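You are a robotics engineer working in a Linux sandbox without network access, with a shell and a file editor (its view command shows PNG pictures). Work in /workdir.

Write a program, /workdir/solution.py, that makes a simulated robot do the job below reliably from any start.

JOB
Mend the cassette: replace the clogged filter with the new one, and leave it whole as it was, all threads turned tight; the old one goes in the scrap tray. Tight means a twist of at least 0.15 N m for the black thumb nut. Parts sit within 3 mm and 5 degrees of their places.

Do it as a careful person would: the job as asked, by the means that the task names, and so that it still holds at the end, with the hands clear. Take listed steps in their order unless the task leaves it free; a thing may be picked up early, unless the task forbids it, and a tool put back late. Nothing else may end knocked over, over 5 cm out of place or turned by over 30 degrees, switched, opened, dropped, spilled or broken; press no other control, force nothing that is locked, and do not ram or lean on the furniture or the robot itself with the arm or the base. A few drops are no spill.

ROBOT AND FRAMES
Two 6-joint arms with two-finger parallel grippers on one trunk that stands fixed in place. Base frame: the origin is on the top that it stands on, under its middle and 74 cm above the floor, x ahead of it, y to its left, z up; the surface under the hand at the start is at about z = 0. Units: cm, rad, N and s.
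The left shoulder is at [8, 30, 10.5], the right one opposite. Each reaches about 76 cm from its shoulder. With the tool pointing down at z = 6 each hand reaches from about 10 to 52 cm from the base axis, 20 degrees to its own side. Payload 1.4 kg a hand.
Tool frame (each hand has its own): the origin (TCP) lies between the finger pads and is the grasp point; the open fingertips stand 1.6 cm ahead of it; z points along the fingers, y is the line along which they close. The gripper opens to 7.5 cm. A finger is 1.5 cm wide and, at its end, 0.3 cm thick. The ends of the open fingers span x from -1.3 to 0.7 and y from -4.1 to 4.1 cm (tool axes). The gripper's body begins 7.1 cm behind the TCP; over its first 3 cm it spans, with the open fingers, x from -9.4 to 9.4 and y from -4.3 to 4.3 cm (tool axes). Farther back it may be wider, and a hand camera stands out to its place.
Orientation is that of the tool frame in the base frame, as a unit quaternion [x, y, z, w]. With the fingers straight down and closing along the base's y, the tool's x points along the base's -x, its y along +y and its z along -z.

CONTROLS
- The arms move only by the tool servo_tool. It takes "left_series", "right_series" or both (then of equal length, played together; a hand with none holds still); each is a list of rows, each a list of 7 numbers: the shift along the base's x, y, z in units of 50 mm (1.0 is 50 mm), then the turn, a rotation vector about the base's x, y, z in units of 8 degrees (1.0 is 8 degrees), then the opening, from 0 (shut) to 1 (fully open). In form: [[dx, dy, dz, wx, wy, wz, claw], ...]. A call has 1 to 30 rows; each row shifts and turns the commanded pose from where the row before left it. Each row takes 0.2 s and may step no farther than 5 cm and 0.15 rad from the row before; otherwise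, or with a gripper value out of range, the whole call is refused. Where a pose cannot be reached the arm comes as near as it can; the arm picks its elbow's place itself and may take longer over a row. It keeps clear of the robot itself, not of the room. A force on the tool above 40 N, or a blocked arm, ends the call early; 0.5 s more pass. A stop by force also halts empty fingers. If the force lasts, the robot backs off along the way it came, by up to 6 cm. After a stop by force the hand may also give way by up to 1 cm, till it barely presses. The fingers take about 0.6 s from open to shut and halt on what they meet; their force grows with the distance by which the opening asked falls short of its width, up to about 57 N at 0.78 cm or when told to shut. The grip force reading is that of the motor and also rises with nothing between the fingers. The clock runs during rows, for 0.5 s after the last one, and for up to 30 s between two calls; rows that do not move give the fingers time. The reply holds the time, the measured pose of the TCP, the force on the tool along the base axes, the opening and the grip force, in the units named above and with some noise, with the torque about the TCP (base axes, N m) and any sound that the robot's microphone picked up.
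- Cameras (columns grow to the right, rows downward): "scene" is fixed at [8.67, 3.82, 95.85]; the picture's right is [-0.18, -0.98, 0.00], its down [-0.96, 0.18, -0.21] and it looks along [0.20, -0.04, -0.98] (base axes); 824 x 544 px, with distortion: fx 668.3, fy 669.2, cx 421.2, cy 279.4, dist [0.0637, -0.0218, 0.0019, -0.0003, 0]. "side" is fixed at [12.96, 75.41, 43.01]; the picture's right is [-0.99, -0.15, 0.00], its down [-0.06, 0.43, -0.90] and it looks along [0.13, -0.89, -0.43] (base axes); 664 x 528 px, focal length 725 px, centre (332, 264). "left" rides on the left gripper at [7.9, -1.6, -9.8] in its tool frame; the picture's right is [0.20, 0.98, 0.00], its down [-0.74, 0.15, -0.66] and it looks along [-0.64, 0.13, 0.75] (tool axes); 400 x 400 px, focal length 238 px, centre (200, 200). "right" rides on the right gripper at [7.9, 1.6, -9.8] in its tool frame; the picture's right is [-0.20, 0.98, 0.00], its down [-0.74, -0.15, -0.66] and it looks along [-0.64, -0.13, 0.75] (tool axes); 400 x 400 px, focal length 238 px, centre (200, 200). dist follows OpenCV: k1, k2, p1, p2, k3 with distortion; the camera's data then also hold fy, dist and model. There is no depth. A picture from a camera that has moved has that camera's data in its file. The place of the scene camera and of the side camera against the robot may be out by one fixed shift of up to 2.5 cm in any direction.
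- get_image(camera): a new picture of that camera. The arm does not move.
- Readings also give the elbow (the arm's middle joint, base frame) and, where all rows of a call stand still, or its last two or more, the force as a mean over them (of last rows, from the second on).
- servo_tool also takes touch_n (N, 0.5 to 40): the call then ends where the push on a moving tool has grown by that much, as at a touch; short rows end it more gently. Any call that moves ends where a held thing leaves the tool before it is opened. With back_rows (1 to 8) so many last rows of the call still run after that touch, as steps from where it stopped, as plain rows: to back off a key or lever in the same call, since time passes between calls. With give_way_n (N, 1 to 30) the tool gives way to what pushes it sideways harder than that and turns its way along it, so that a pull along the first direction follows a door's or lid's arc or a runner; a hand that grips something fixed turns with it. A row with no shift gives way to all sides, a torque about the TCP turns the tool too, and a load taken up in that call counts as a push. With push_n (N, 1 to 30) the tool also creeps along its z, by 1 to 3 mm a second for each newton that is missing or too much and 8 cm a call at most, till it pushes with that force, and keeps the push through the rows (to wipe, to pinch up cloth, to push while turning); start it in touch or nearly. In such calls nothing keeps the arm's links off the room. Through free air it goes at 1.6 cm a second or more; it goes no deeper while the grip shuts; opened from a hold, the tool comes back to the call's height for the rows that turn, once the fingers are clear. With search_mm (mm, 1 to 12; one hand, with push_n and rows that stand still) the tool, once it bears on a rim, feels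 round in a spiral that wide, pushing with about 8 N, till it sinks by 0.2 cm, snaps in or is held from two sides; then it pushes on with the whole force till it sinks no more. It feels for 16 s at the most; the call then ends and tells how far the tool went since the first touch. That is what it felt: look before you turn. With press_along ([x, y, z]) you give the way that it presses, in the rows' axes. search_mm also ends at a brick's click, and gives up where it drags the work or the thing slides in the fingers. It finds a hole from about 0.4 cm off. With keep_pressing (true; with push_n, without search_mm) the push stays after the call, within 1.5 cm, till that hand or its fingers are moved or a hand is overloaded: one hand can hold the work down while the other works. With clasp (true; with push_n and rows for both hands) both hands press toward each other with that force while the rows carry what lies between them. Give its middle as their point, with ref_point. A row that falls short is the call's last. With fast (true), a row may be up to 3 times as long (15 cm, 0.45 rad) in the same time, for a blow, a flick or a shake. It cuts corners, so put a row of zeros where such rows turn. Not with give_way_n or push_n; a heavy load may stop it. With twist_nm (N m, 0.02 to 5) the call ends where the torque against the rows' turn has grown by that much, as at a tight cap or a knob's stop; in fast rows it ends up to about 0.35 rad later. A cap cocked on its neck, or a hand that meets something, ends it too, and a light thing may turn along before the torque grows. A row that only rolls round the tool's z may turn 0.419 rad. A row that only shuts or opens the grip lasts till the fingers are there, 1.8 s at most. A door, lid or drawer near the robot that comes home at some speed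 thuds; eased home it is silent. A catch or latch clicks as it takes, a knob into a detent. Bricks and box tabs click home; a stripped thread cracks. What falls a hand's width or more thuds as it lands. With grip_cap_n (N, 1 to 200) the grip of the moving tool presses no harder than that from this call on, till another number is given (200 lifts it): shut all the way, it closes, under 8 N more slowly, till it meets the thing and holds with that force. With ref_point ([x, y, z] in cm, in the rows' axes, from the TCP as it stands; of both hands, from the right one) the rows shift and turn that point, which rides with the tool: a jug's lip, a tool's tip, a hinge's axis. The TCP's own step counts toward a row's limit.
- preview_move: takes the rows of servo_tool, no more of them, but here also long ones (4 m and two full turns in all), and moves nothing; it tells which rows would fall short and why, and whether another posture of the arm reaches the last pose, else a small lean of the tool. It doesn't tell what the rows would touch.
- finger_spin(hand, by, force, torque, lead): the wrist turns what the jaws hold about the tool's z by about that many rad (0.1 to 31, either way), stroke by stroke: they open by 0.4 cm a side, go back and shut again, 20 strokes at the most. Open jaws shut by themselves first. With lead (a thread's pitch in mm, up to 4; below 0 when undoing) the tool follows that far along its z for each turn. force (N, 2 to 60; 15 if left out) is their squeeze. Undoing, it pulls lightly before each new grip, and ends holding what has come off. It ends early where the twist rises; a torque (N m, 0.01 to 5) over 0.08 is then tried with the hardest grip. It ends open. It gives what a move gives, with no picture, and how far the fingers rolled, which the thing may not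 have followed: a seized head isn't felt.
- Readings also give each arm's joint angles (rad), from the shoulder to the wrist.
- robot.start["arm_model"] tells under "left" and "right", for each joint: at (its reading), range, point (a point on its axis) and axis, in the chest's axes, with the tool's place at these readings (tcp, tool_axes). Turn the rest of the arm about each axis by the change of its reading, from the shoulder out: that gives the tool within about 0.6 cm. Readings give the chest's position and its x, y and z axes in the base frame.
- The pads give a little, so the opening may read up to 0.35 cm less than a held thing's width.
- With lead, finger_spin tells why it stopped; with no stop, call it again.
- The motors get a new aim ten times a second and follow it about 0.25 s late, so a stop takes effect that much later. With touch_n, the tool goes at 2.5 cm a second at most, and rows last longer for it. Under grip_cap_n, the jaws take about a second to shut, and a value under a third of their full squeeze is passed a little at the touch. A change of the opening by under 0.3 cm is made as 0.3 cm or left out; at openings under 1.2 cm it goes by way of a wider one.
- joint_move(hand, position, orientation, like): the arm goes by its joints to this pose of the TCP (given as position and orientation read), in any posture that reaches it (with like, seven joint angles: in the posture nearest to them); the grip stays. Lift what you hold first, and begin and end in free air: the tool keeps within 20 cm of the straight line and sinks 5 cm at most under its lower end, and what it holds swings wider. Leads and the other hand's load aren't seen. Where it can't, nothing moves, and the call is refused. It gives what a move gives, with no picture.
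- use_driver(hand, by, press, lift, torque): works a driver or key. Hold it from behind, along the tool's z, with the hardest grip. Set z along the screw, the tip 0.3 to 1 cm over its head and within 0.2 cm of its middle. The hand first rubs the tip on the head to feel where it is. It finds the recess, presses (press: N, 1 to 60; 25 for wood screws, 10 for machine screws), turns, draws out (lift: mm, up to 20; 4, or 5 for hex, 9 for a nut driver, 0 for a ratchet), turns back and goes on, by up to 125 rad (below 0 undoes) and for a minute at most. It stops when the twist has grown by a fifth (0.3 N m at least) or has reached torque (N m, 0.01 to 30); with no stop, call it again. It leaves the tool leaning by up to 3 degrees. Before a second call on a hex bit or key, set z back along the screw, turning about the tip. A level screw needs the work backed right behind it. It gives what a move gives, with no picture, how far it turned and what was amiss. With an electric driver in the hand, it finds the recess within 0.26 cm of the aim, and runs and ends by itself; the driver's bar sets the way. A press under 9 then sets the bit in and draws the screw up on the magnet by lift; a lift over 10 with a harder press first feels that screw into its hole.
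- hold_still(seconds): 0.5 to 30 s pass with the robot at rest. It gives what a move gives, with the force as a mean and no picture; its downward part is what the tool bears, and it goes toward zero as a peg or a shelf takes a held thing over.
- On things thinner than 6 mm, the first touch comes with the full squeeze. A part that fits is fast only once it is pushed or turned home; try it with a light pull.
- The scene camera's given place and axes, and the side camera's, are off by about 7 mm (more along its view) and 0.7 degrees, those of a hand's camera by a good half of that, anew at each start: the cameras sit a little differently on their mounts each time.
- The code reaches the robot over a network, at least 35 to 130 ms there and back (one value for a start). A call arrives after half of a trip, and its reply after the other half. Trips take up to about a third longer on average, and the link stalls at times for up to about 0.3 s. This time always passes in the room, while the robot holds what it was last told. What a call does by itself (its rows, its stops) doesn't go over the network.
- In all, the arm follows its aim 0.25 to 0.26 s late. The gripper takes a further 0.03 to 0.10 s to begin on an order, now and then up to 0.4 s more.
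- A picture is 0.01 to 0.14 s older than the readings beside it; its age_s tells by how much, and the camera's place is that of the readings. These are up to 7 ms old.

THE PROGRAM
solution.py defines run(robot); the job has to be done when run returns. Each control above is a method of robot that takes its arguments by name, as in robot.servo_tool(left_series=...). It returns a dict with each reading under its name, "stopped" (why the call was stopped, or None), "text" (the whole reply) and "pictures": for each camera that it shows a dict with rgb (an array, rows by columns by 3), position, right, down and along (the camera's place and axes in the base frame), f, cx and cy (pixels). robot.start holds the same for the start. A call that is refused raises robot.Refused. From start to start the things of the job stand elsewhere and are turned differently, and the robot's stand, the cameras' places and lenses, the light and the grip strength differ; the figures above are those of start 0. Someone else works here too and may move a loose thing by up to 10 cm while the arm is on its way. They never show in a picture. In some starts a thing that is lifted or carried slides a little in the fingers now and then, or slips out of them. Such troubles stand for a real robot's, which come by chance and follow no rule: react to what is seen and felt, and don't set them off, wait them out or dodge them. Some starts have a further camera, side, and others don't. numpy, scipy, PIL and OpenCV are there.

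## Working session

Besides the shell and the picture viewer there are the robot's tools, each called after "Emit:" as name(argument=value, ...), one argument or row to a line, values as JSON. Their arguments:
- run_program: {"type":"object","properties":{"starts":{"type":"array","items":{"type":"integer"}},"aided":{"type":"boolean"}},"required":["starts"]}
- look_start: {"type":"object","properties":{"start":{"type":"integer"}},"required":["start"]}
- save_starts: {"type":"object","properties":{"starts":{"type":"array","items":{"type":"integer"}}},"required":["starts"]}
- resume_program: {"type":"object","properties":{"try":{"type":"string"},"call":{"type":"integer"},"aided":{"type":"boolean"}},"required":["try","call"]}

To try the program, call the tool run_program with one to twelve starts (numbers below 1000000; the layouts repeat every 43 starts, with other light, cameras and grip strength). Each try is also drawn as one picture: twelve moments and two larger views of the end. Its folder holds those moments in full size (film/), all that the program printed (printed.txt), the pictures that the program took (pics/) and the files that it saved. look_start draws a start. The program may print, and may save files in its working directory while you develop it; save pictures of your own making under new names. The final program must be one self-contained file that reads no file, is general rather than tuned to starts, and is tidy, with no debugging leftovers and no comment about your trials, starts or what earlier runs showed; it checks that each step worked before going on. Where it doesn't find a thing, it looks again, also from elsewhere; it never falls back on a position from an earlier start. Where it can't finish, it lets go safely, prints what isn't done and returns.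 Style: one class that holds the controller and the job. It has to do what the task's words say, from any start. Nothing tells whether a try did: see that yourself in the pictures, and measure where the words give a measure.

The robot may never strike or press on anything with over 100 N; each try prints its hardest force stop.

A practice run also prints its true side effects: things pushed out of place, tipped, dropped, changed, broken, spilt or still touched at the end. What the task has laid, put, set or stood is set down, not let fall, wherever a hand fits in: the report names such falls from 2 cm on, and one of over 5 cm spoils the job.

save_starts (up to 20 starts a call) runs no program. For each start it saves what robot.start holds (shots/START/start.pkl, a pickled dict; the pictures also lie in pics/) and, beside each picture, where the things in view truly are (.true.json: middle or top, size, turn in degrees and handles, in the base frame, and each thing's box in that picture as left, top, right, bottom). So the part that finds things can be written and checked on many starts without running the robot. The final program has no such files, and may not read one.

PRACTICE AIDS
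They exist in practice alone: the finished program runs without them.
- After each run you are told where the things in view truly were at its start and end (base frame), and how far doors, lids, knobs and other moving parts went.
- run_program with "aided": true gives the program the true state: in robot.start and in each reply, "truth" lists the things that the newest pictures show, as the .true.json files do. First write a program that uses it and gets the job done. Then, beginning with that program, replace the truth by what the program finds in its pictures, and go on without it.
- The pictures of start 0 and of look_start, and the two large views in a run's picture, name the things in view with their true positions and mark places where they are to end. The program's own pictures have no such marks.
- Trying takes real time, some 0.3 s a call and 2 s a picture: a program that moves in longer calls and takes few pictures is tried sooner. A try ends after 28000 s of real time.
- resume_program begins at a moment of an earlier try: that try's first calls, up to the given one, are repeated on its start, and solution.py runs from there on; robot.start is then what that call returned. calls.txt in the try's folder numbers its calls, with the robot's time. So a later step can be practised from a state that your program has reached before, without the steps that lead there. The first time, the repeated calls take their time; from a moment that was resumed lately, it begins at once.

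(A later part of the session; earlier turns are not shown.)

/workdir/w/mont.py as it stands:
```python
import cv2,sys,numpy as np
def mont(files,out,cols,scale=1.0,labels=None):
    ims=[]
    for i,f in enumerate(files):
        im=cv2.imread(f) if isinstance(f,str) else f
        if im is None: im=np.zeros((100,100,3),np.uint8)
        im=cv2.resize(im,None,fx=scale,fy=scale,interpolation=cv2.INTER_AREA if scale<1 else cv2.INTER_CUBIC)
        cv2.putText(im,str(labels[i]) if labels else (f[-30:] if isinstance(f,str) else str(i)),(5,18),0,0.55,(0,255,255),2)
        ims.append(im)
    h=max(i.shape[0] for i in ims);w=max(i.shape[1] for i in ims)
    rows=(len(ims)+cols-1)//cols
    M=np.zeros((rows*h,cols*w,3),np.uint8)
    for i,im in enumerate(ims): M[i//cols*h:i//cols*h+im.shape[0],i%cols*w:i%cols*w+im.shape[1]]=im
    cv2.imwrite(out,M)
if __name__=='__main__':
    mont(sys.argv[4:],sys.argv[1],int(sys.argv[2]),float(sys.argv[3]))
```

View /workdir/w/m0.png

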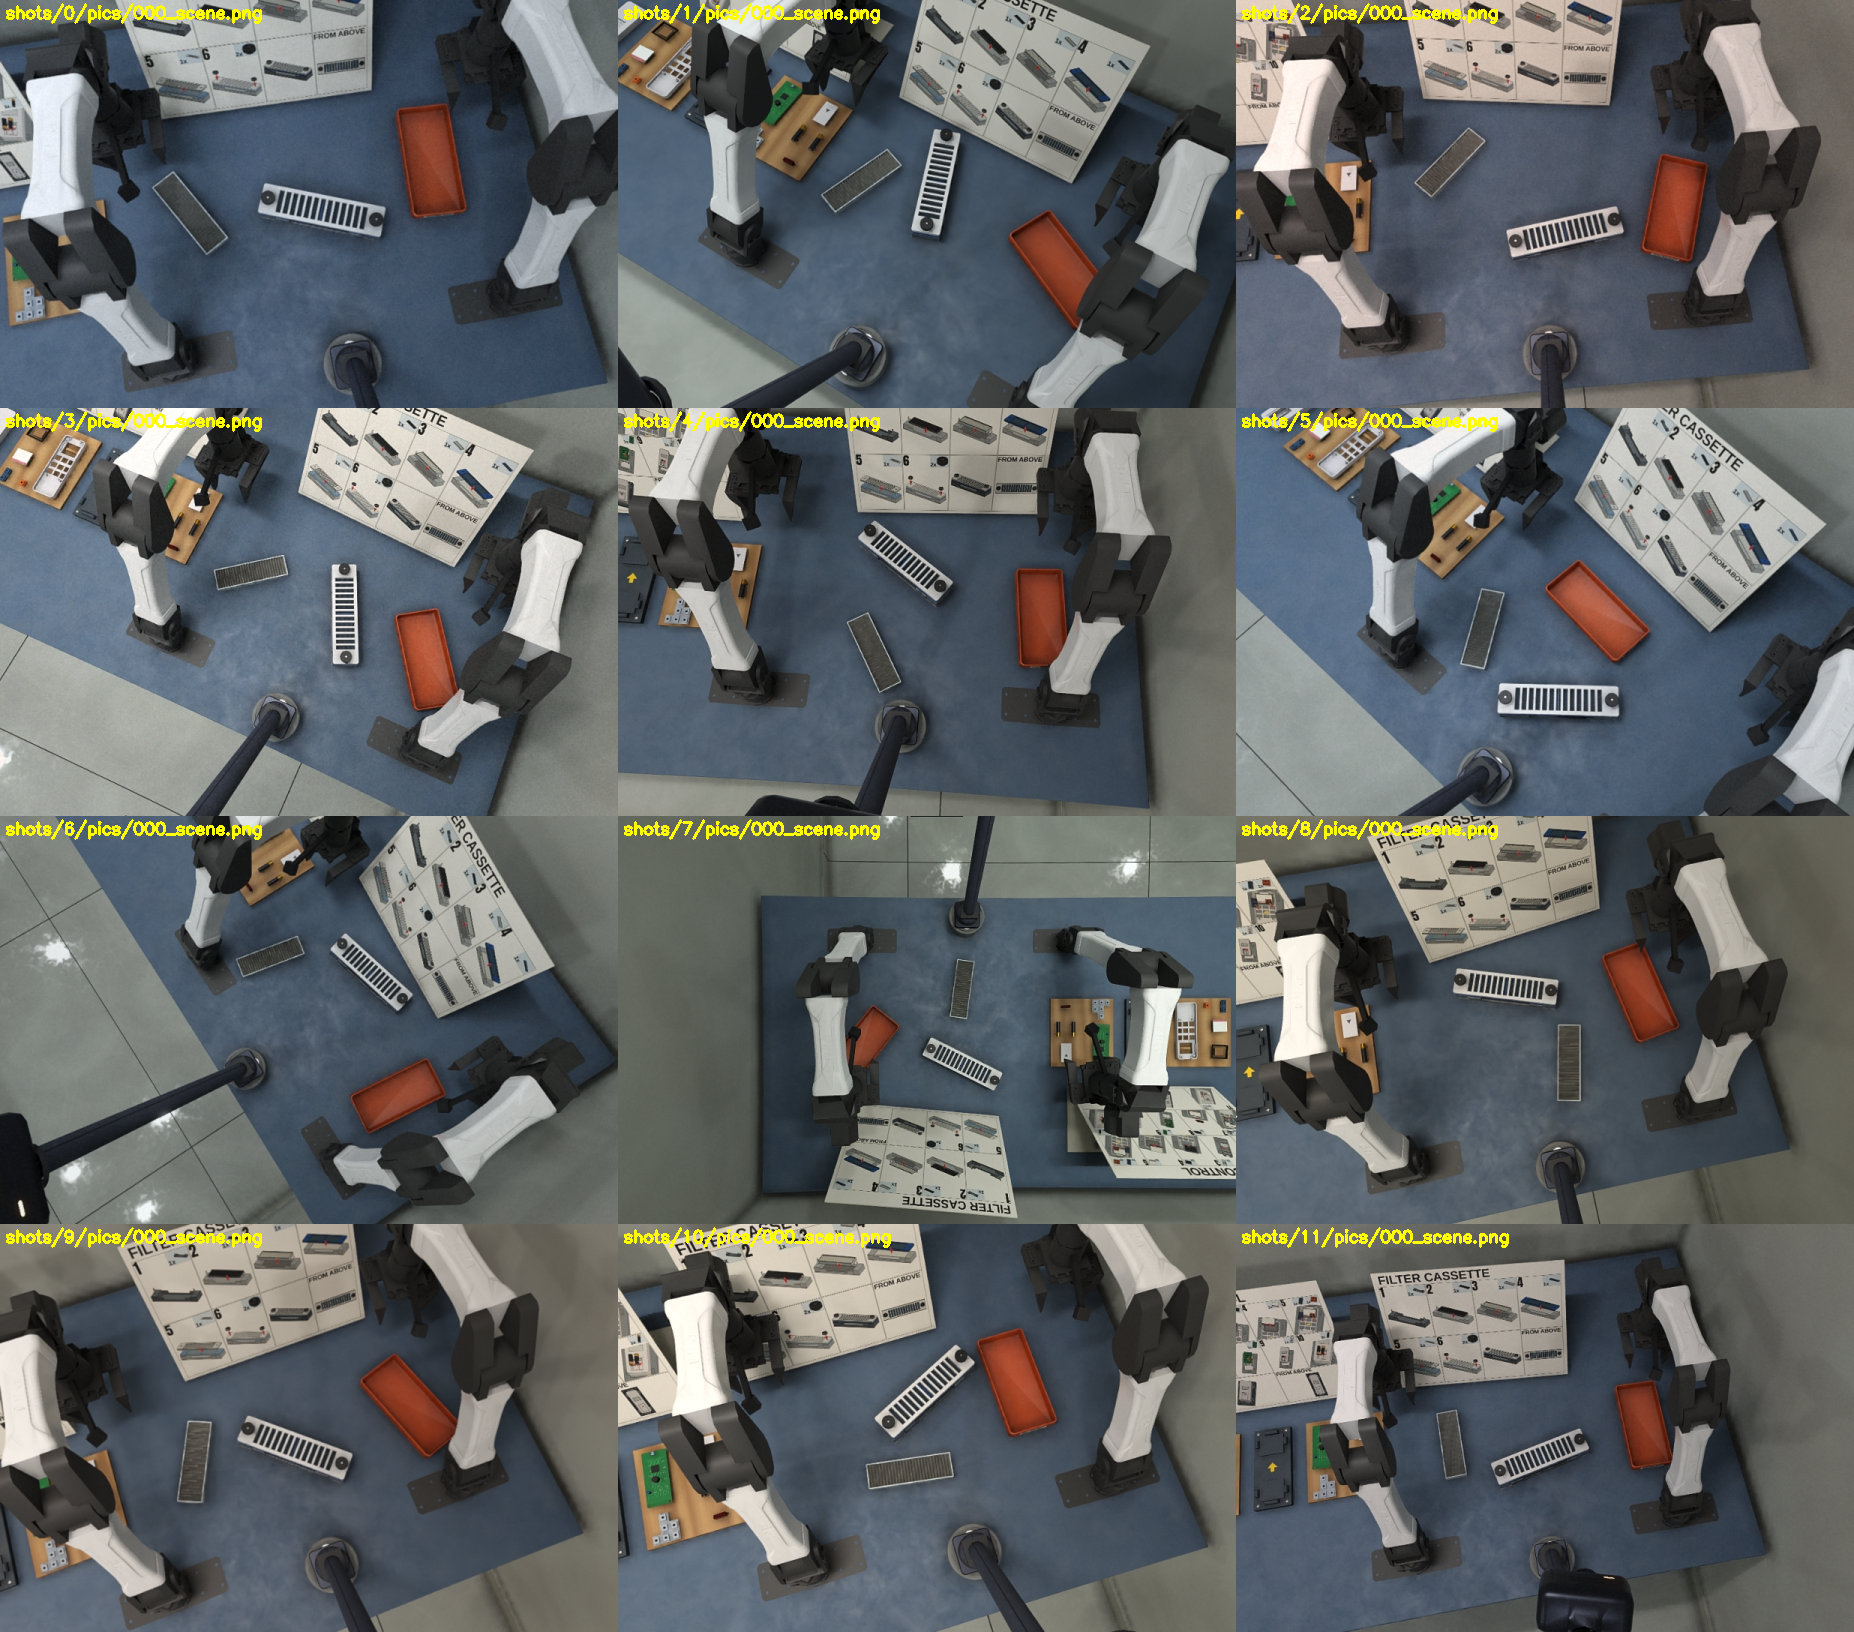

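```bash
cd /workdir && cat > w/sum2.py <<'E'
import json,glob,pickle
import numpy as np
names=set()
for s in range(60):
    th={}
    for f in glob.glob(f'shots/{s}/pics/*.true.json'):
        for t in json.load(open(f))['things']:
            if 'centre' in t: th[t['name']]=t; names.add((t['name'],tuple(t['size'])))
    d=pickle.load(open(f'shots/{s}/start.pkl','rb'))
    g=lambda n:(f"{th[n]['centre'][0]:5.1f} {th[n]['centre'][1]:5.1f} {th[n]['yaw']:5.0f}" if n in th else '       --        ')
    p=d['pictures']['scene']
    print(f'{s:2d}',len(d['pictures']),'|',g('cassette frame'),'|',g('new filter'),'|',g('scrap tray'),'|',g('filter cassette leaflet'),'|',g('parts board'),'|',p['rgb'].shape[:2],p['f'],p['position'], d['pictures']['left']['f'], d['pictures']['left']['rgb'].shape[:2])
for n in sorted(names): print(n)
E
python3 w/sum2.py
```

```text
 0 4 |  27.4   0.0  -112 |  32.1  24.4  -151 |  33.5 -22.3   -94 |  60.8   6.0   -92 |  27.9  49.2   -90 | (544, 824) 668.3 [ 8.67  3.82 95.85] 237.7 (400, 400)
 1 4 |  36.0   4.9  -161 |  29.4  18.8   -21 |  32.8 -24.4   -28 |        --         |  32.9  39.2   -90 | (544, 824) 666.0 [ -3.21 -15.9   92.91] 237.7 (400, 400)
 2 4 |  22.7  -4.9   -82 |  40.8  18.0   -45 |  26.6 -28.1  -109 |        --         |  32.9  44.2   -90 | (544, 824) 620.7 [ 1.22 -0.65 93.66] 237.7 (400, 400)
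 3 4 |  26.8  -4.4  -156 |  27.4  19.7   -53 |  25.2 -25.1   -56 |        --         |  32.9  44.2   -90 | (544, 824) 567.5 [ 6.33 -7.45 97.06] 237.7 (400, 400)
 4 4 |  35.0   2.2  -126 |  14.9   7.2  -150 |  24.7 -27.8   -87 |        --         |  27.9  44.2   -90 | (544, 824) 607.3 [-4.98 -6.24 94.38] 237.7 (400, 400)
 5 4 |  18.9  -1.2   -51 |  20.4  20.5  -151 |  38.5   5.1    -8 |  63.0   3.8   -99 |  32.9  44.2   -90 | (544, 824) 635.3 [ 4.95 -9.93 95.32] 237.7 (400, 400)
 6 4 |  38.9   3.1   -76 |  20.1  20.8   -12 |  27.6 -25.8   -97 |        --         |  32.9  44.2   -90 | (544, 824) 509.8 [15.58 -5.88 97.4 ] 237.7 (400, 400)
 7 4 |  41.6  -1.2  -117 |  20.1  -1.0   172 |  36.2 -29.6  -129 |        --         |  32.9  34.2   -90 | (544, 824) 470.5 [ 30.06 -11.28 103.05] 237.7 (400, 400)
 8 4 |  39.7   3.9  -109 |  20.7  -6.4   -13 |  33.1 -25.4   -81 |        --         |  32.9  44.2   -90 | (544, 824) 597.6 [ 9.060e+00 -7.000e-02  9.764e+01] 237.7 (400, 400)
 9 4 |  23.7  -1.2  -132 |  28.9  18.7   -24 |  24.2 -27.1   -72 |  56.5  -5.2   -90 |  27.9  44.2   -90 | (544, 824) 648.5 [ 1.43  3.46 96.94] 237.7 (400, 400)
10 4 |  32.7  -0.1   -62 |  18.4   7.3   -98 |  30.0 -18.7   -89 |  56.1  14.6   -89 |  27.9  49.2   -90 | (544, 824) 670.6 [-1.1   8.44 97.61] 237.7 (400, 400)
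11 4 |  23.8  -1.3   -77 |  31.4  19.2     2 |  28.2 -27.5   -91 |        --         |  32.9  44.2   -90 | (544, 824) 732.7 [-14.53   5.19 126.41] 237.7 (400, 400)
12 4 |  16.0   1.9   -51 |  20.3  21.5   171 |  24.7 -20.2   -63 |  56.3   9.2  -102 |  27.9  49.2   -90 | (544, 824) 732.7 [-23.87  10.53 126.38] 237.7 (400, 400)
13 4 |  35.6   4.2   -81 |  14.9  11.4   111 |  36.5 -20.7  -106 |        --         |  32.9  49.2   -90 | (544, 824) 560.0 [13.9  20.1  98.58] 237.7 (400, 400)
14 4 |  28.7   0.7  -147 |  34.5  20.7    13 |  31.5 -18.0   -73 |        --         |  32.9  49.2   -90 | (544, 824) 627.3 [ 2.06 12.2  92.76] 237.7 (400, 400)
15 4 |  30.3 -11.8   -21 |  21.6  21.3    14 |  28.5 -32.6   -83 |        --         |  27.9  39.2   -90 | (544, 824) 732.7 [ 19.46 111.88  39.17] 237.7 (400, 400)
16 4 |  15.5   4.8   -99 |  33.4   2.0   -90 |  23.4 -20.0   -83 |  56.6  -0.7  -105 |  27.9  44.2   -90 | (544, 824) 644.0 [ 3.49 23.16 91.27] 237.7 (400, 400)
17 4 |  19.3  -5.8   -97 |  31.1  16.4    43 |  37.2 -13.4    89 |        --         |  32.9  39.2   -90 | (544, 824) 589.2 [-1.95  2.93 94.35] 237.7 (400, 400)
18 4 |  27.7  -1.0   -69 |  15.8  23.7   -85 |  28.5 -20.7   -94 |  54.0   8.1   -89 |  22.9  44.2   -90 | (544, 824) 604.3 [19.91 -8.21 97.64] 237.7 (400, 400)
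19 4 |  42.1 -11.9   -68 |  17.5  11.2   -55 |        --         |        --         |  32.9  34.2   -90 | (544, 824) 732.7 [-22.16   7.69 125.34] 237.7 (400, 400)
20 4 |  19.0  -6.4  -103 |  30.6  16.5   171 |  28.7 -31.7  -120 |        --         |  27.9  39.2   -90 | (544, 824) 678.9 [  6.36   3.25 100.88] 237.7 (400, 400)
21 4 |  23.6  14.6   -45 |  27.7  31.5   -17 |  28.9 -10.1   -89 |  58.3   5.6   -81 |  32.9  49.2   -90 | (544, 824) 635.8 [11.71 -8.3  94.53] 237.7 (400, 400)
22 4 |  31.6  -6.1   -17 |  38.2  11.6   -54 |  25.8 -26.0   -56 |        --         |  32.9  44.2   -90 | (544, 824) 690.5 [13.96  3.01 95.83] 237.7 (400, 400)
23 4 |  27.7 -28.3   -85 |  13.2 -10.9   146 |        --         |  61.8 -27.6   -94 |  32.9  47.8   -90 | (544, 824) 732.7 [ 38.02  15.6  108.46] 237.7 (400, 400)
24 4 |  35.5  11.0   -88 |  19.6   8.1  -158 |  31.8 -14.4    90 |        --         |  32.9  44.2   -90 | (544, 824) 463.3 [14.85 -2.36 95.74] 237.7 (400, 400)
25 4 |  30.2  -5.8   -15 |  19.7  19.9   123 |  40.2 -27.0   -73 |        --         |  32.9  44.2   -90 | (544, 824) 732.7 [ 37.44 115.88  41.53] 237.7 (400, 400)
26 4 |  40.3   3.8   -62 |  26.8  15.7    91 |        --         |        --         |  32.9  44.2   -90 | (544, 824) 530.1 [ 7.77 10.49 98.95] 237.7 (400, 400)
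27 4 |  39.5  -5.4  -126 |  19.5  18.8   114 |  31.2 -28.0  -111 |        --         |  32.9  44.2   -90 | (544, 824) 486.5 [13.9   3.11 99.3 ] 237.7 (400, 400)
28 4 |  18.7  -1.2   -35 |  25.3  22.8    16 |  25.2 -21.3  -100 |  53.4   3.1   -91 |  22.9  49.2   -90 | (544, 824) 601.8 [ 2.6  -8.35 94.26] 237.7 (400, 400)
29 4 |  36.9   7.0  -153 |  41.4  24.7   164 |  30.2 -23.9   -97 |        --         |  32.9  44.2   -90 | (544, 824) 663.7 [ 5.14  9.66 91.77] 237.7 (400, 400)
30 4 |  27.9  -5.9  -139 |  24.7  11.2   -24 |  35.8 -26.5   -69 |        --         |  32.9  44.2   -90 | (544, 824) 655.5 [ 3.89  8.34 99.28] 237.7 (400, 400)
31 4 |  26.7   5.0   -40 |  24.5  25.6   -35 |  28.2 -19.3    55 |        --         |  32.9  44.2   -90 | (544, 824) 552.1 [-6.39 10.57 90.99] 237.7 (400, 400)
32 4 |  23.9  -5.0  -126 |  34.1  17.9   178 |  34.8 -24.5   -86 |        --         |  32.9  44.2   -90 | (544, 824) 707.5 [ 1.3   7.68 98.44] 237.7 (400, 400)
33 4 |  29.3  -1.6   -97 |  27.1  22.7    14 |  29.8 -24.7  -112 |        --         |  27.9  39.2   -90 | (544, 824) 549.7 [ 31.29 -11.02  98.71] 237.7 (400, 400)
34 4 |  37.7   5.6  -101 |  19.9   8.9    73 |  25.7 -20.2   -59 |  60.2  -7.0  -101 |  32.9  44.2   -90 | (544, 824) 519.6 [12.95 -0.54 94.91] 237.7 (400, 400)
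35 4 |  28.6  -0.4  -145 |  13.9  13.1     2 |  25.7 -28.2  -107 |        --         |  32.9  34.2   -90 | (544, 824) 561.4 [-8.1  -0.75 94.45] 237.7 (400, 400)
36 4 |  37.1  -6.4  -149 |  37.4  23.0   130 |  26.6 -26.7   -89 |        --         |  32.9  44.2   -90 | (544, 824) 641.0 [11.61  9.46 96.95] 237.7 (400, 400)
37 4 |  28.3  -4.8  -108 |  24.8  18.7     6 |  36.7 -28.2   -77 |        --         |  32.9  34.2   -90 | (544, 824) 683.4 [-2.15  4.33 98.7 ] 237.7 (400, 400)
38 4 |  17.9   1.9   -77 |  37.1   4.0   143 |  37.5 -14.2    72 |        --         |  32.9  44.2   -90 | (544, 824) 539.6 [-1.73  8.73 92.72] 237.7 (400, 400)
39 4 |  33.4  -8.6   -77 |  16.7  13.1   -22 |  40.6 -35.7   -64 |        --         |  32.9  34.2   -90 | (544, 824) 667.8 [ -6.99   8.46 103.1 ] 237.7 (400, 400)
40 4 |  33.0  -4.5   -63 |  23.8  16.9   161 |  31.7 -27.9   -88 |  58.4  13.4  -100 |  32.9  44.2   -90 | (544, 824) 650.6 [ 38.69   5.97 100.81] 237.7 (400, 400)
41 4 |  39.1  -5.3  -127 |  17.0   5.0  -132 |  29.3 -26.5  -100 |        --         |  32.9  44.2   -90 | (544, 824) 732.7 [ -4.   148.5   47.31] 237.7 (400, 400)
42 4 |  21.8  -7.9   -38 |  28.6  17.0   -89 |  28.0 -25.1   -91 |        --         |  27.9  39.2   -90 | (544, 824) 711.7 [-4.49  3.54 92.09] 237.7 (400, 400)
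43 4 |  27.4   0.0  -112 |  32.1  24.4  -151 |  33.5 -22.3   -94 |        --         |  27.9  49.2   -90 | (544, 824) 645.7 [-3.15 -0.91 92.47] 237.7 (400, 400)
44 4 |  36.0   4.9  -161 |  29.4  18.8   -21 |  32.8 -24.4   -28 |        --         |  32.9  39.2   -90 | (544, 824) 652.2 [ 2.03  8.33 94.96] 237.7 (400, 400)
45 4 |  22.7  -4.9   -82 |  40.8  18.0   -45 |  26.6 -28.1  -109 |  64.0   1.9   -97 |  32.9  44.2   -90 | (544, 824) 715.9 [ 9.08  9.86 94.82] 237.7 (400, 400)
46 4 |  26.8  -4.4  -156 |  27.4  19.7   -53 |  25.2 -25.1   -56 |        --         |  32.9  44.2   -90 | (544, 824) 597.8 [ -4.91 -19.41  92.33] 237.7 (400, 400)
47 4 |  35.0   2.2  -126 |  14.9   7.2  -150 |  24.7 -27.8   -87 |        --         |  27.9  44.2   -90 | (544, 824) 732.7 [ -8.93  32.09 124.56] 237.7 (400, 400)
48 4 |  18.9  -1.2   -51 |  20.4  20.5  -151 |  38.5   5.1    -8 |        --         |  32.9  44.2   -90 | (544, 824) 433.4 [-7.88  1.57 59.94] 237.7 (400, 400)
49 4 |  38.9   3.1   -76 |  20.1  20.8   -12 |  27.6 -25.8   -97 |        --         |  32.9  44.2   -90 | (544, 824) 590.0 [ 7.82 -2.26 96.49] 237.7 (400, 400)
50 4 |  41.6  -1.2  -117 |  20.1  -1.0   172 |  36.2 -29.6  -129 |        --         |  32.9  34.2   -90 | (544, 824) 644.3 [ 1.06 14.67 97.32] 237.7 (400, 400)
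51 4 |  39.7   3.9  -109 |  20.7  -6.4   -13 |  33.1 -25.4   -81 |        --         |  32.9  44.2   -90 | (544, 824) 732.7 [ -3.     9.51 130.32] 237.7 (400, 400)
52 4 |  23.7  -1.2  -132 |  28.9  18.7   -24 |  24.2 -27.1   -72 |  56.5  -5.2   -90 |  27.9  44.2   -90 | (544, 824) 732.7 [-78.65 109.18  66.49] 237.7 (400, 400)
53 4 |  32.7  -0.1   -62 |  18.4   7.3   -98 |  30.0 -18.7   -89 |  56.1  14.6   -89 |  27.9  49.2   -90 | (544, 824) 732.7 [ -0.28 -20.19  95.69] 237.7 (400, 400)
54 4 |  23.8  -1.3   -77 |  31.4  19.2     2 |  28.2 -27.5   -91 |        --         |  32.9  44.2   -90 | (544, 824) 732.7 [-6.68  1.57 92.13] 237.7 (400, 400)
55 4 |  16.0   1.9   -51 |  20.3  21.5   171 |  24.7 -20.2   -63 |  56.3   9.2  -102 |  27.9  49.2   -90 | (544, 824) 602.1 [-2.38 18.38 95.23] 237.7 (400, 400)
56 4 |  35.6   4.2   -81 |  14.9  11.4   111 |  36.5 -20.7  -106 |  62.1   5.5   -94 |  32.9  49.2   -90 | (544, 824) 468.2 [ 9.24 15.73 98.96] 237.7 (400, 400)
57 4 |  28.7   0.7  -147 |  34.5  20.7    13 |  31.5 -18.0   -73 |        --         |  32.9  49.2   -90 | (544, 824) 531.0 [11.14 -1.7  95.97] 237.7 (400, 400)
58 4 |  30.3 -11.8   -21 |  21.6  21.3    14 |  28.5 -32.6   -83 |        --         |  27.9  39.2   -90 | (544, 824) 732.7 [-19.72  18.86 125.89] 237.7 (400, 400)
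59 4 |  15.5   4.8   -99 |  33.4   2.0   -90 |  23.4 -20.0   -83 |  56.6  -0.7  -105 |  27.9  44.2   -90 | (544, 824) 507.0 [ 5.66  5.12 95.12] 237.7 (400, 400)
('battery lid', (3.1, 5.4, 0.2))
('black battery', (1.0, 4.4, 1.0))
('black thumb nut', (2.6, 2.6, 1.4))
('carbon pad', (16.8, 5.0, 0.8))
('cassette frame', (22.8, 6.0, 5.6))
('circuit board', (4.6, 10.9, 1.0))
('clogged filter', (16.8, 5.0, 1.6))
('dust screen', (22.8, 5.6, 0.8))
('filter cassette leaflet', (42.0, 19.3, 26.5))
('front shell', (5.5, 16.2, 1.2))
('grille', (22.8, 5.6, 0.8))
('infrared window', (2.9, 0.8, 1.2))
('key mat', (5.0, 5.6, 0.8))
('new filter', (16.8, 5.0, 1.6))
('parts board', (18.4, 20.0, 1.6))
('remote control leaflet', (42.0, 19.3, 26.5))
('scrap tray', (10.0, 21.5, 2.8))
```

```bash
cd /workdir && python3 -c "
import cv2
im=cv2.imread('shots/9/pics/000_scene.png')[0:220,150:500]
a=cv2.resize(im,None,fx=4,fy=4,interpolation=cv2.INTER_CUBIC)
cv2.imwrite('w/a.png',a)
"; python3 w/mont.py w/m1.png 3 1.0 $(for i in 0 1 2 3 4 5 ; do echo shots/$i/pics/000_side.png; done)
```

```text
(no output)
```

View /workdir/w/a.png

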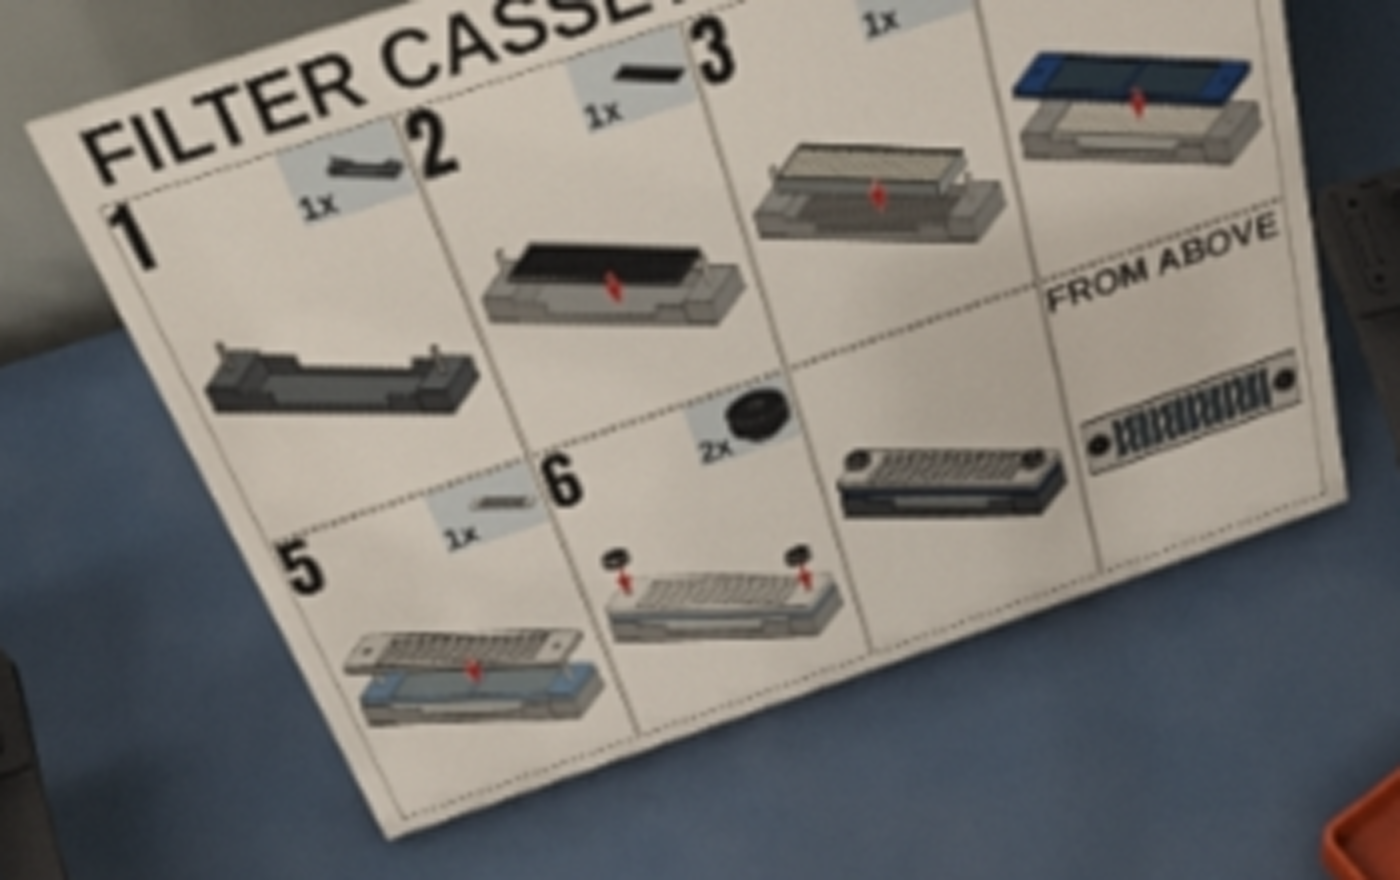

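View /workdir/w/m1.png

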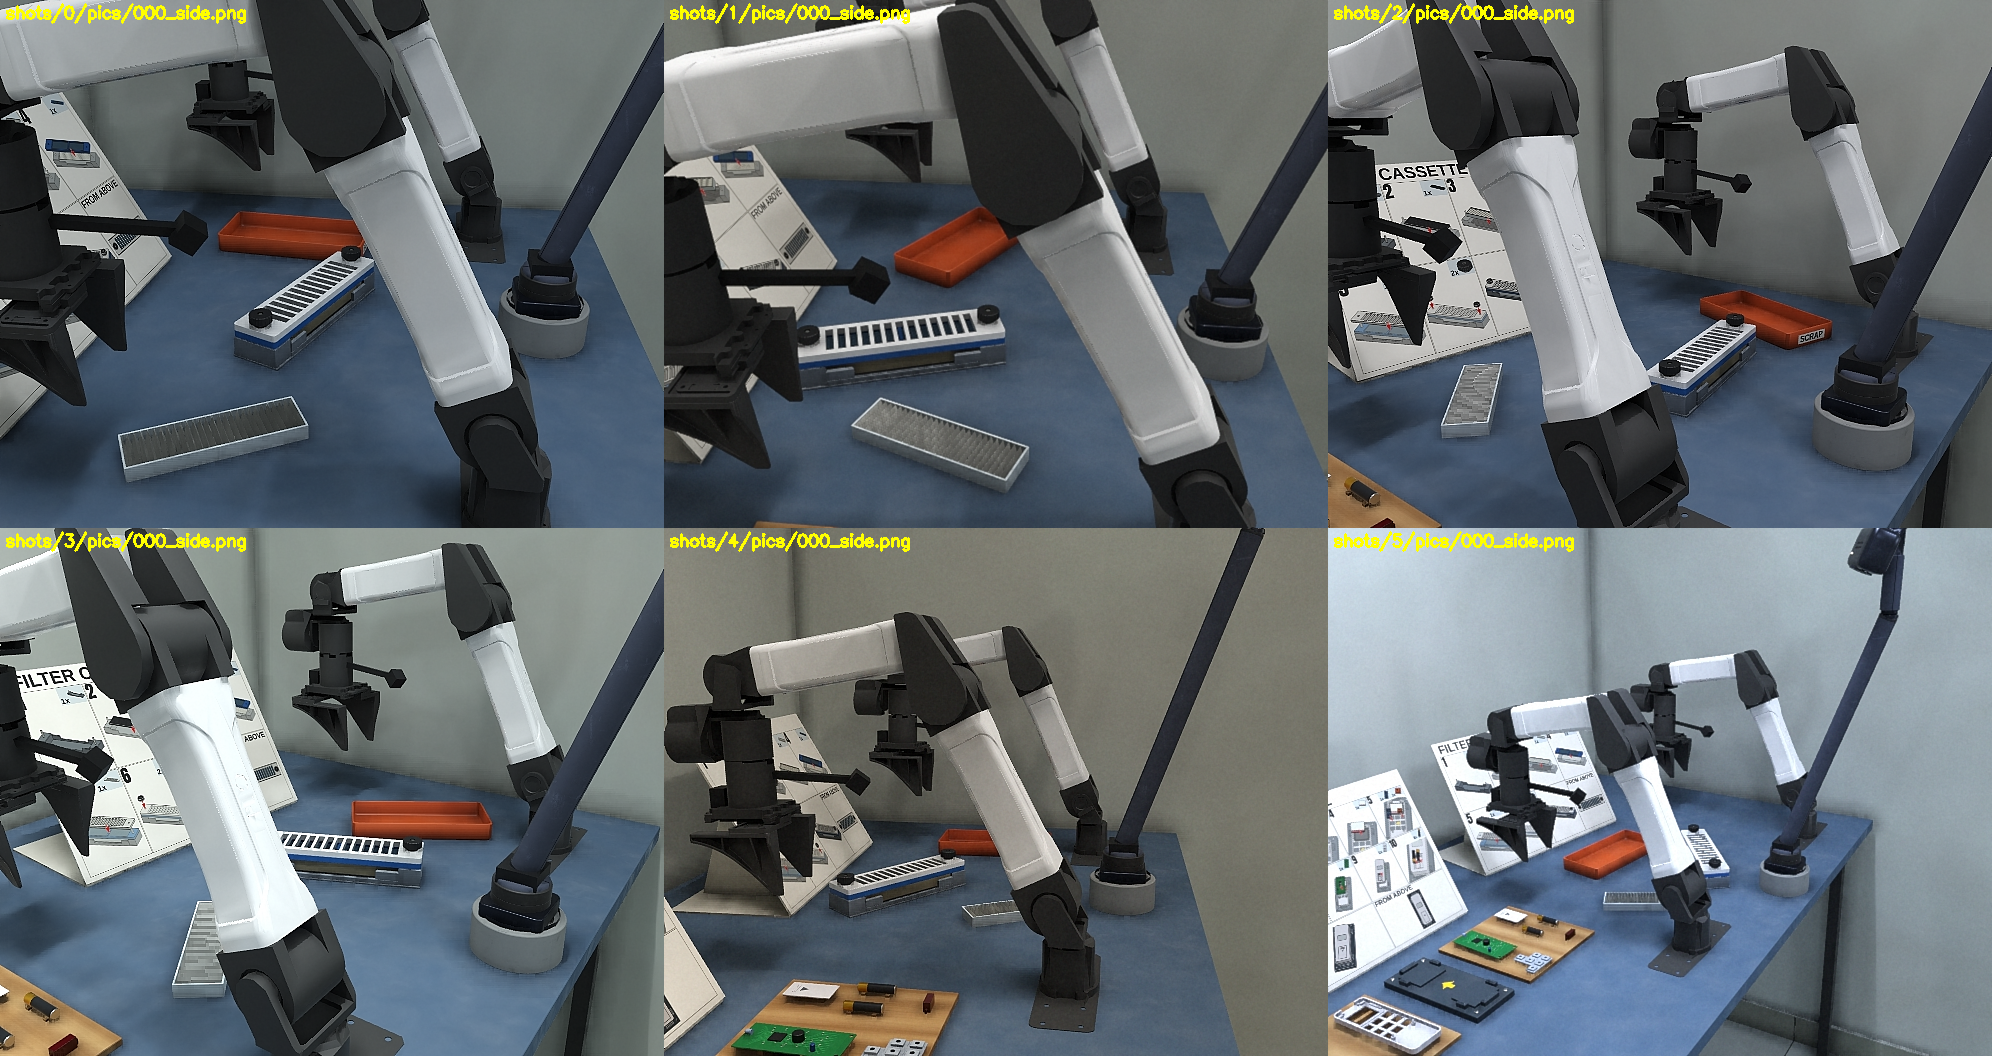

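```bash
cd /workdir && python3 w/mont.py w/m0.png 3 0.75 $(for i in 15 25 41 52 19 23 26 48 21 47 16 39; do echo shots/$i/pics/000_scene.png; done)
```

```text
(no output)
```

View /workdir/w/m0.png

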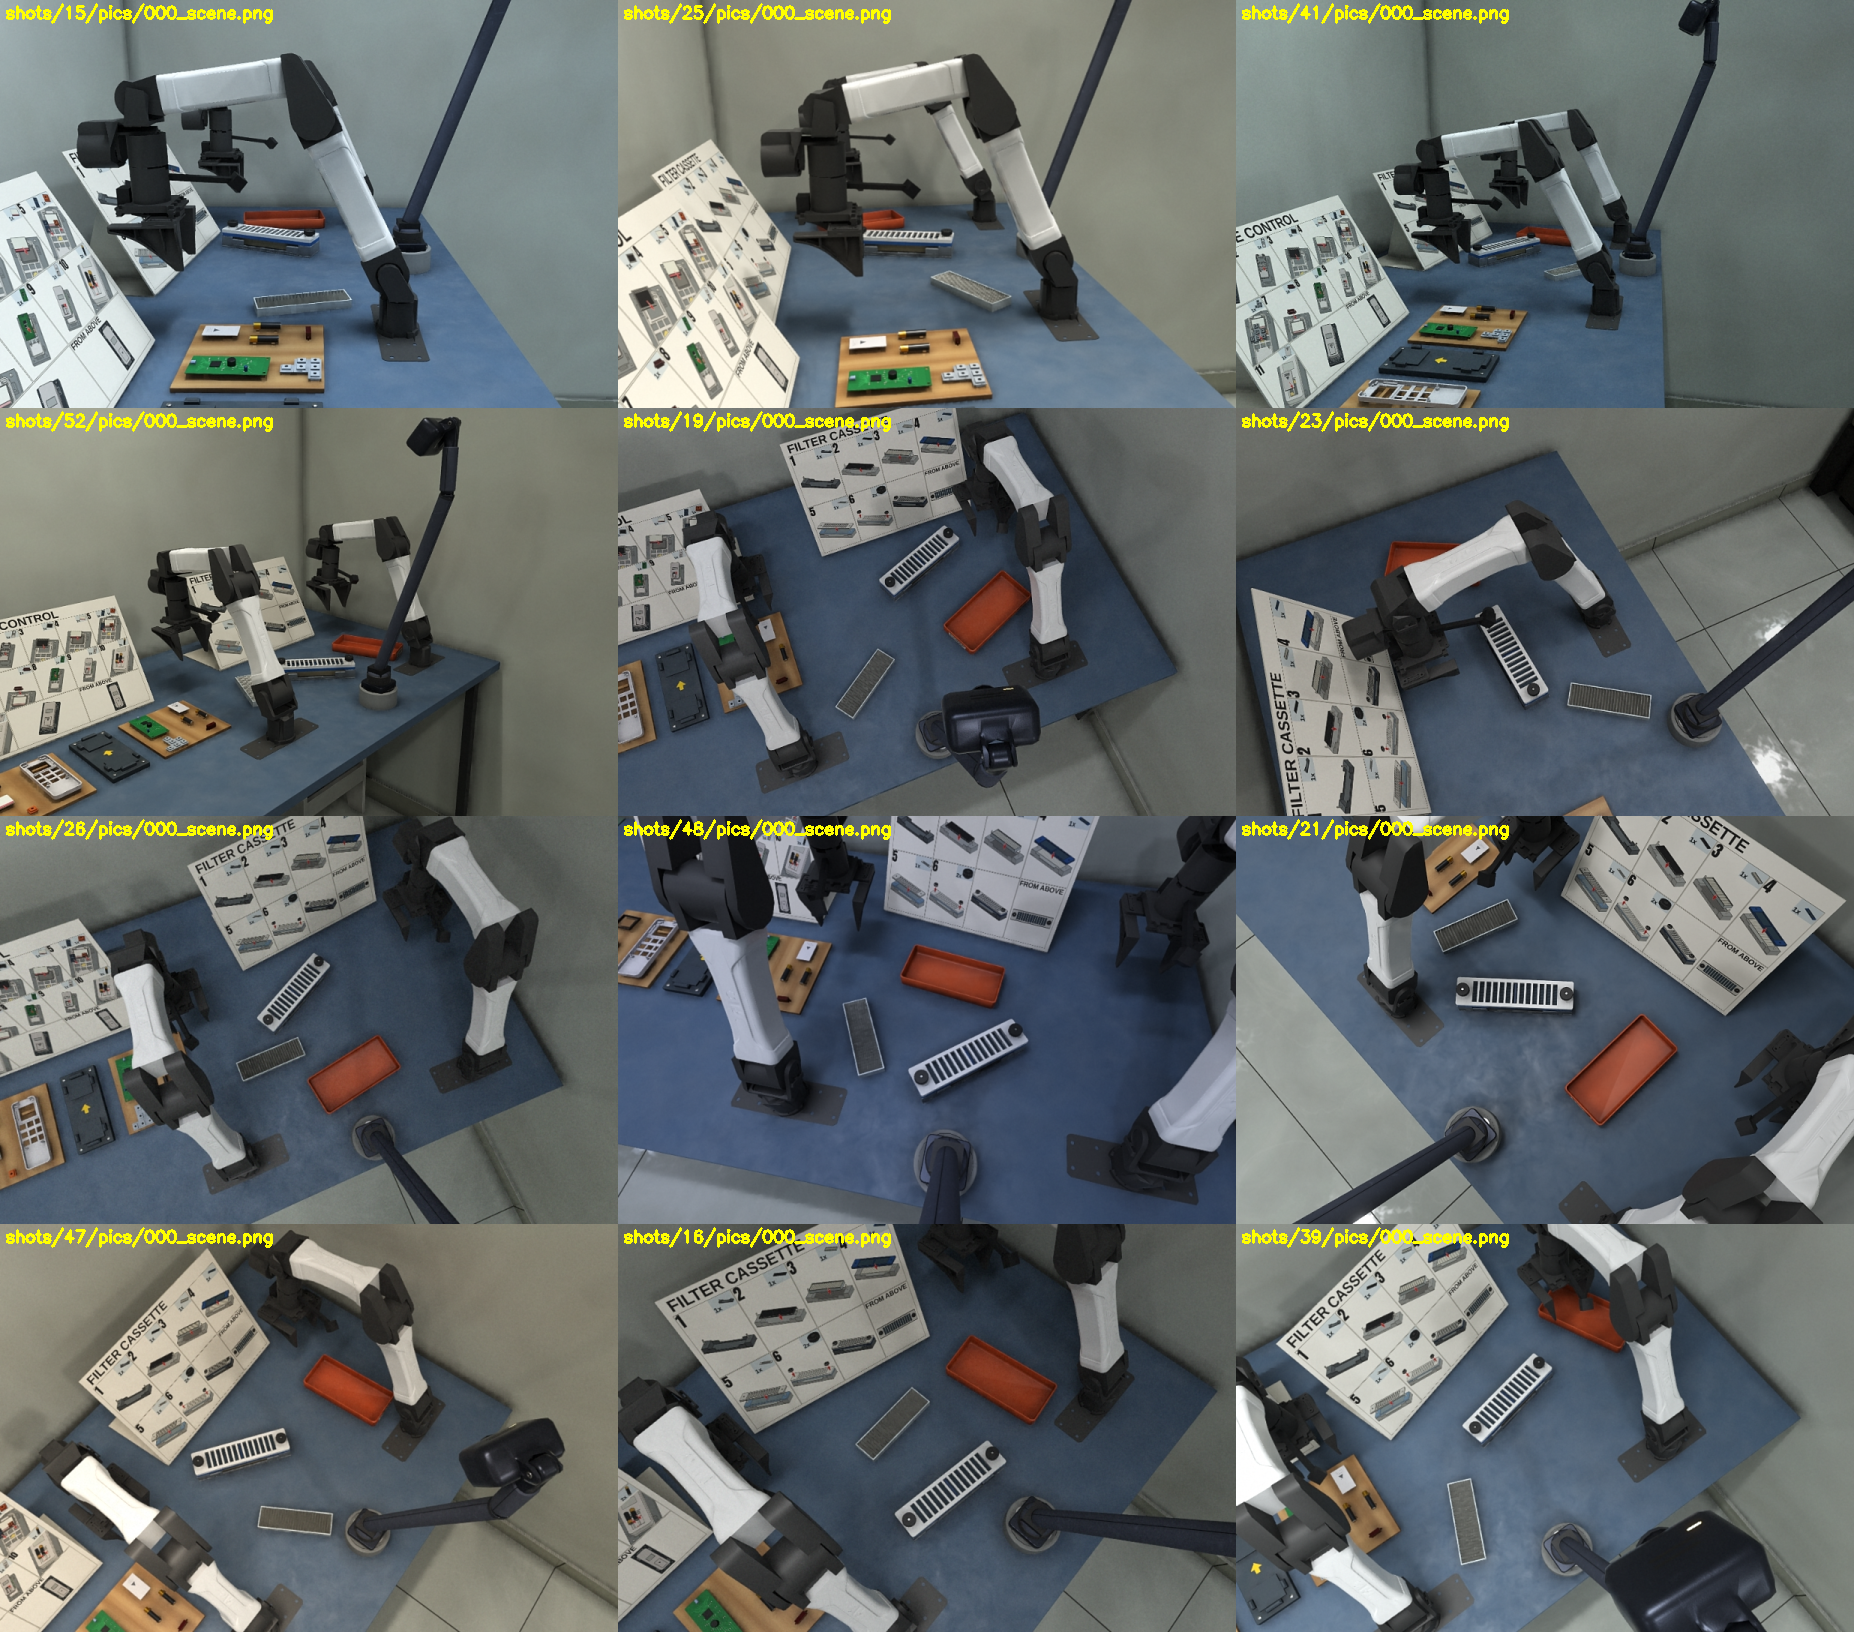

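```bash
cd /workdir && cat > w/kin.py <<'E'
import numpy as np, pickle
from scipy.spatial.transform import Rotation as Rot
class Kin:
    def __init__(s,m,chest=(0,0,10.5)):
        s.idx=[0,1,3,4,5,6]
        s.at=np.array(m['at'])[s.idx]; s.rng=np.array(m['range'])[s.idx]
        s.pt=np.array(m['point'])[s.idx]+chest; s.ax=np.array(m['axis'])[s.idx]
        s.ax/=np.linalg.norm(s.ax,axis=1)[:,None]
        s.tcp=np.array(m['tcp'])+chest
        s.R0=Rot.from_matrix(np.array(m['tool_axes']).T).as_matrix()
    def fk(s,q,full=False):
        R=np.eye(3);t=np.zeros(3);P=[];A=[]
        for i in range(6):
            p=R@s.pt[i]+t;a=R@s.ax[i];P.append(p);A.append(a)
            d=Rot.from_rotvec(a*(q[i]-s.at[i])).as_matrix()
            R=d@R;t=d@(t-p)+p
        if full: return R@s.tcp+t,R@s.R0,np.array(P),np.array(A)
        return R@s.tcp+t,R@s.R0
    def ik(s,p,R,q=None,it=40):
        q=s.at.copy() if q is None else q.copy()
        for k in range(it):
            p1,R1,P,A=s.fk(q,True)
            e=np.r_[p-p1,20*Rot.from_matrix(R@R1.T).as_rotvec()]
            if np.abs(e).max()<1e-3:break
            J=np.r_[np.cross(A,p1-P).T,20*A.T]
            dq=np.linalg.solve(J.T@J+0.5*np.eye(6),J.T@e)
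            dq*=min(1,0.5/np.abs(dq).max())
            q=np.clip(q+dq,s.rng[:,0],s.rng[:,1])
        return q,np.linalg.norm(e)
if __name__=='__main__':
    d=pickle.load(open('shots/0/start.pkl','rb'))
    k=Kin(d['arm_model']['left'])
    np.set_printoptions(precision=2,suppress=True,linewidth=150)
    print(k.fk(np.array([0,0,np.pi/2,0,np.pi/2,0]),True))
    D=np.diag([-1.,1,-1])
    for z in (1,5,10,15,20,25,30):
        ok=[r for r in range(5,70) if k.ik(np.array([6+r,30,z]),D)[1]<0.05]
        print(z,ok[:1],ok[-1:])
    for r in (12,20,30,40,45,50):
        print(r,k.ik(np.array([6+r,30,5]),D))
E
python3 w/kin.py
```

```text
(array([56.53, 30.  , 38.5 ]), array([[ 0., -0.,  1.],
       [ 0.,  1.,  0.],
       [-1.,  0.,  0.]]), array([[ 6.  , 30.  ,  6.41],
       [ 8.  , 30.  , 10.5 ],
       [ 8.  , 29.99, 36.91],
       [32.5 , 30.  , 42.9 ],
       [39.89, 30.  , 46.85],
       [43.42, 30.  , 42.9 ]]), array([[ 0.,  0., -1.],
       [-0.,  1.,  0.],
       [-0.,  1., -0.],
       [-0.,  1., -0.],
       [-0., -0.,  1.],
       [-1.,  0., -0.]]))
1 [5] [46]
5 [5] [45]
10 [5] [41]
15 [10] [34]
20 [] []
25 [] []
30 [] []
12 (array([ 0.  , -0.39,  2.44,  1.1 ,  1.57,  0.  ]), np.float64(9.063455688481935e-06))
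20 (array([ 0.  , -0.06,  2.19,  1.02,  1.57,  0.  ]), np.float64(2.0382933744680357e-05))
30 (array([0.  , 0.31, 1.77, 1.07, 1.57, 0.  ]), np.float64(0.00012310923484641664))
40 (array([0.  , 0.71, 1.16, 1.27, 1.57, 0.  ]), np.float64(0.00042571497831725956))
45 (array([0.  , 1.03, 0.58, 1.53, 1.57, 0.  ]), np.float64(0.0003500726852161137))
50 (array([0.  , 1.07, 0.53, 1.37, 1.57, 0.  ]), np.float64(5.495308334135592))
```

```bash
cd /workdir && cat > w/base.py <<'E'
import numpy as np, pickle, cv2, time, os
from scipy.spatial.transform import Rotation as Rot
np.set_printoptions(precision=2,suppress=True,linewidth=170)
def Rz(a): return Rot.from_rotvec([0,0,a]).as_matrix()
DOWN=np.diag([-1.,1,-1])
def tool_R(heading,lean=0):
    return Rz(heading)@Rot.from_rotvec([0,-lean,0]).as_matrix()@DOWN
class X:
    def __init__(s,robot):
        s.r=robot; s.last=robot.start; s.log=[]; s.open={'left':1,'right':1}
        for h in s.open: s.open[h]=min(1,robot.start[h+'_finger_gap']/7.5)
    def call(s,name,tag='',**k):
        o=getattr(s.r,name)(**k)
        if 'left_position' in o: s.last=o
        s.log.append((name,tag,k,o))
        return o
    def pose(s,h):
        return np.array(s.last[h+'_position']),Rot.from_quat(s.last[h+'_orientation']).as_matrix()
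    def show(s,h,tag=''):
        o=s.last;p,R=s.pose(h)
        print(f"{tag:12s} t={o['time_s']:.1f}",p,'z',np.degrees(R[:2,2]),'head %.1f'%np.degrees(np.arctan2(-R[1,0],-R[0,0])),'F',np.array(o[h+'_contact_force']),'T',np.array(o[h+'_wrist_torque']),'gap',o[h+'_finger_gap'],o[h+'_finger_force'],o['stopped'],list(o.get('pictures',{})))
    def rel(s,h,d,w=(0,0,0),g=None,step=2.5,still=0,tag='',**k):
        if g is not None: s.open[h]=g
        d=np.array(d,float);w=np.array(w,float)
        n=max(1,int(np.ceil(np.linalg.norm(d)/step)),int(np.ceil(np.linalg.norm(w)/0.12)))
        rows=[list(d/n/5)+list(np.degrees(w)/n/8)+[s.open[h]]]*n+[[0]*6+[s.open[h]]]*still
        rows=[[float(v) for v in r] for r in rows]
        while rows:
            o=s.call('servo_tool',tag,**{h+'_series':rows[:30]},**k);rows=rows[30:]
        return o
    def go(s,h,p,R,**k):
        p0,R0=s.pose(h)
        return s.rel(h,np.array(p)-p0,Rot.from_matrix(R@R0.T).as_rotvec(),**k)
    def pic(s,c,tag=''):
        return s.call('get_image',tag,camera=c)
    def save(s):
        pickle.dump((s.r.start,s.log),open('log.pkl','wb'))
    def truth(s,name):
        return [t for t in s.r.start['truth'] if t['name']==name]
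def run(robot):
    x=X(robot)
    try: exp(x)
    finally: x.save()
E
cat > w/e1.py <<'E'
def exp(x):
    print(os.getcwd(), type(x.r.start.get('truth')))
    h='left'
    x.show(h)
    for i in range(3):
        o=x.rel(h,(0,0,0)); x.show(h,'zero')
    print(o['text']); print(list(o))
    for i in range(4):
        x.rel(h,(0,0,0.1)); x.show(h,'up.1')
    for i in range(6):
        x.rel(h,(-0.1,0,0)); x.show(h,'x-.1')
    for i in range(6):
        x.rel(h,(0,-0.1,0)); x.show(h,'y-.1')
    for i in range(6):
        x.rel(h,(0,0.1,0)); x.show(h,'y+.1')
    R=tool_R(np.radians(-112))
    c=np.array([27.4,0,0]);u=np.array([np.cos(np.radians(-112)),np.sin(np.radians(-112)),0])
    for p,R in [(c-5*u+[0,0,15],R),(c+[0,0,10],R),(c-10*u+[0,0,10],R),(c+[0,0,15],tool_R(np.radians(-22))),(c+[0,0,9],tool_R(np.radians(-22))),(c+[0,0,15],tool_R(np.radians(-67)))]:
        x.go(h,p,R);x.show(h,'go');print(p)
        x.go(h,p,R);x.show(h,'go')
        o=x.pic(h)
    print(o['text']);print(list(o))
E
cat w/base.py w/e1.py > solution.py
```

```text
(no output)
```

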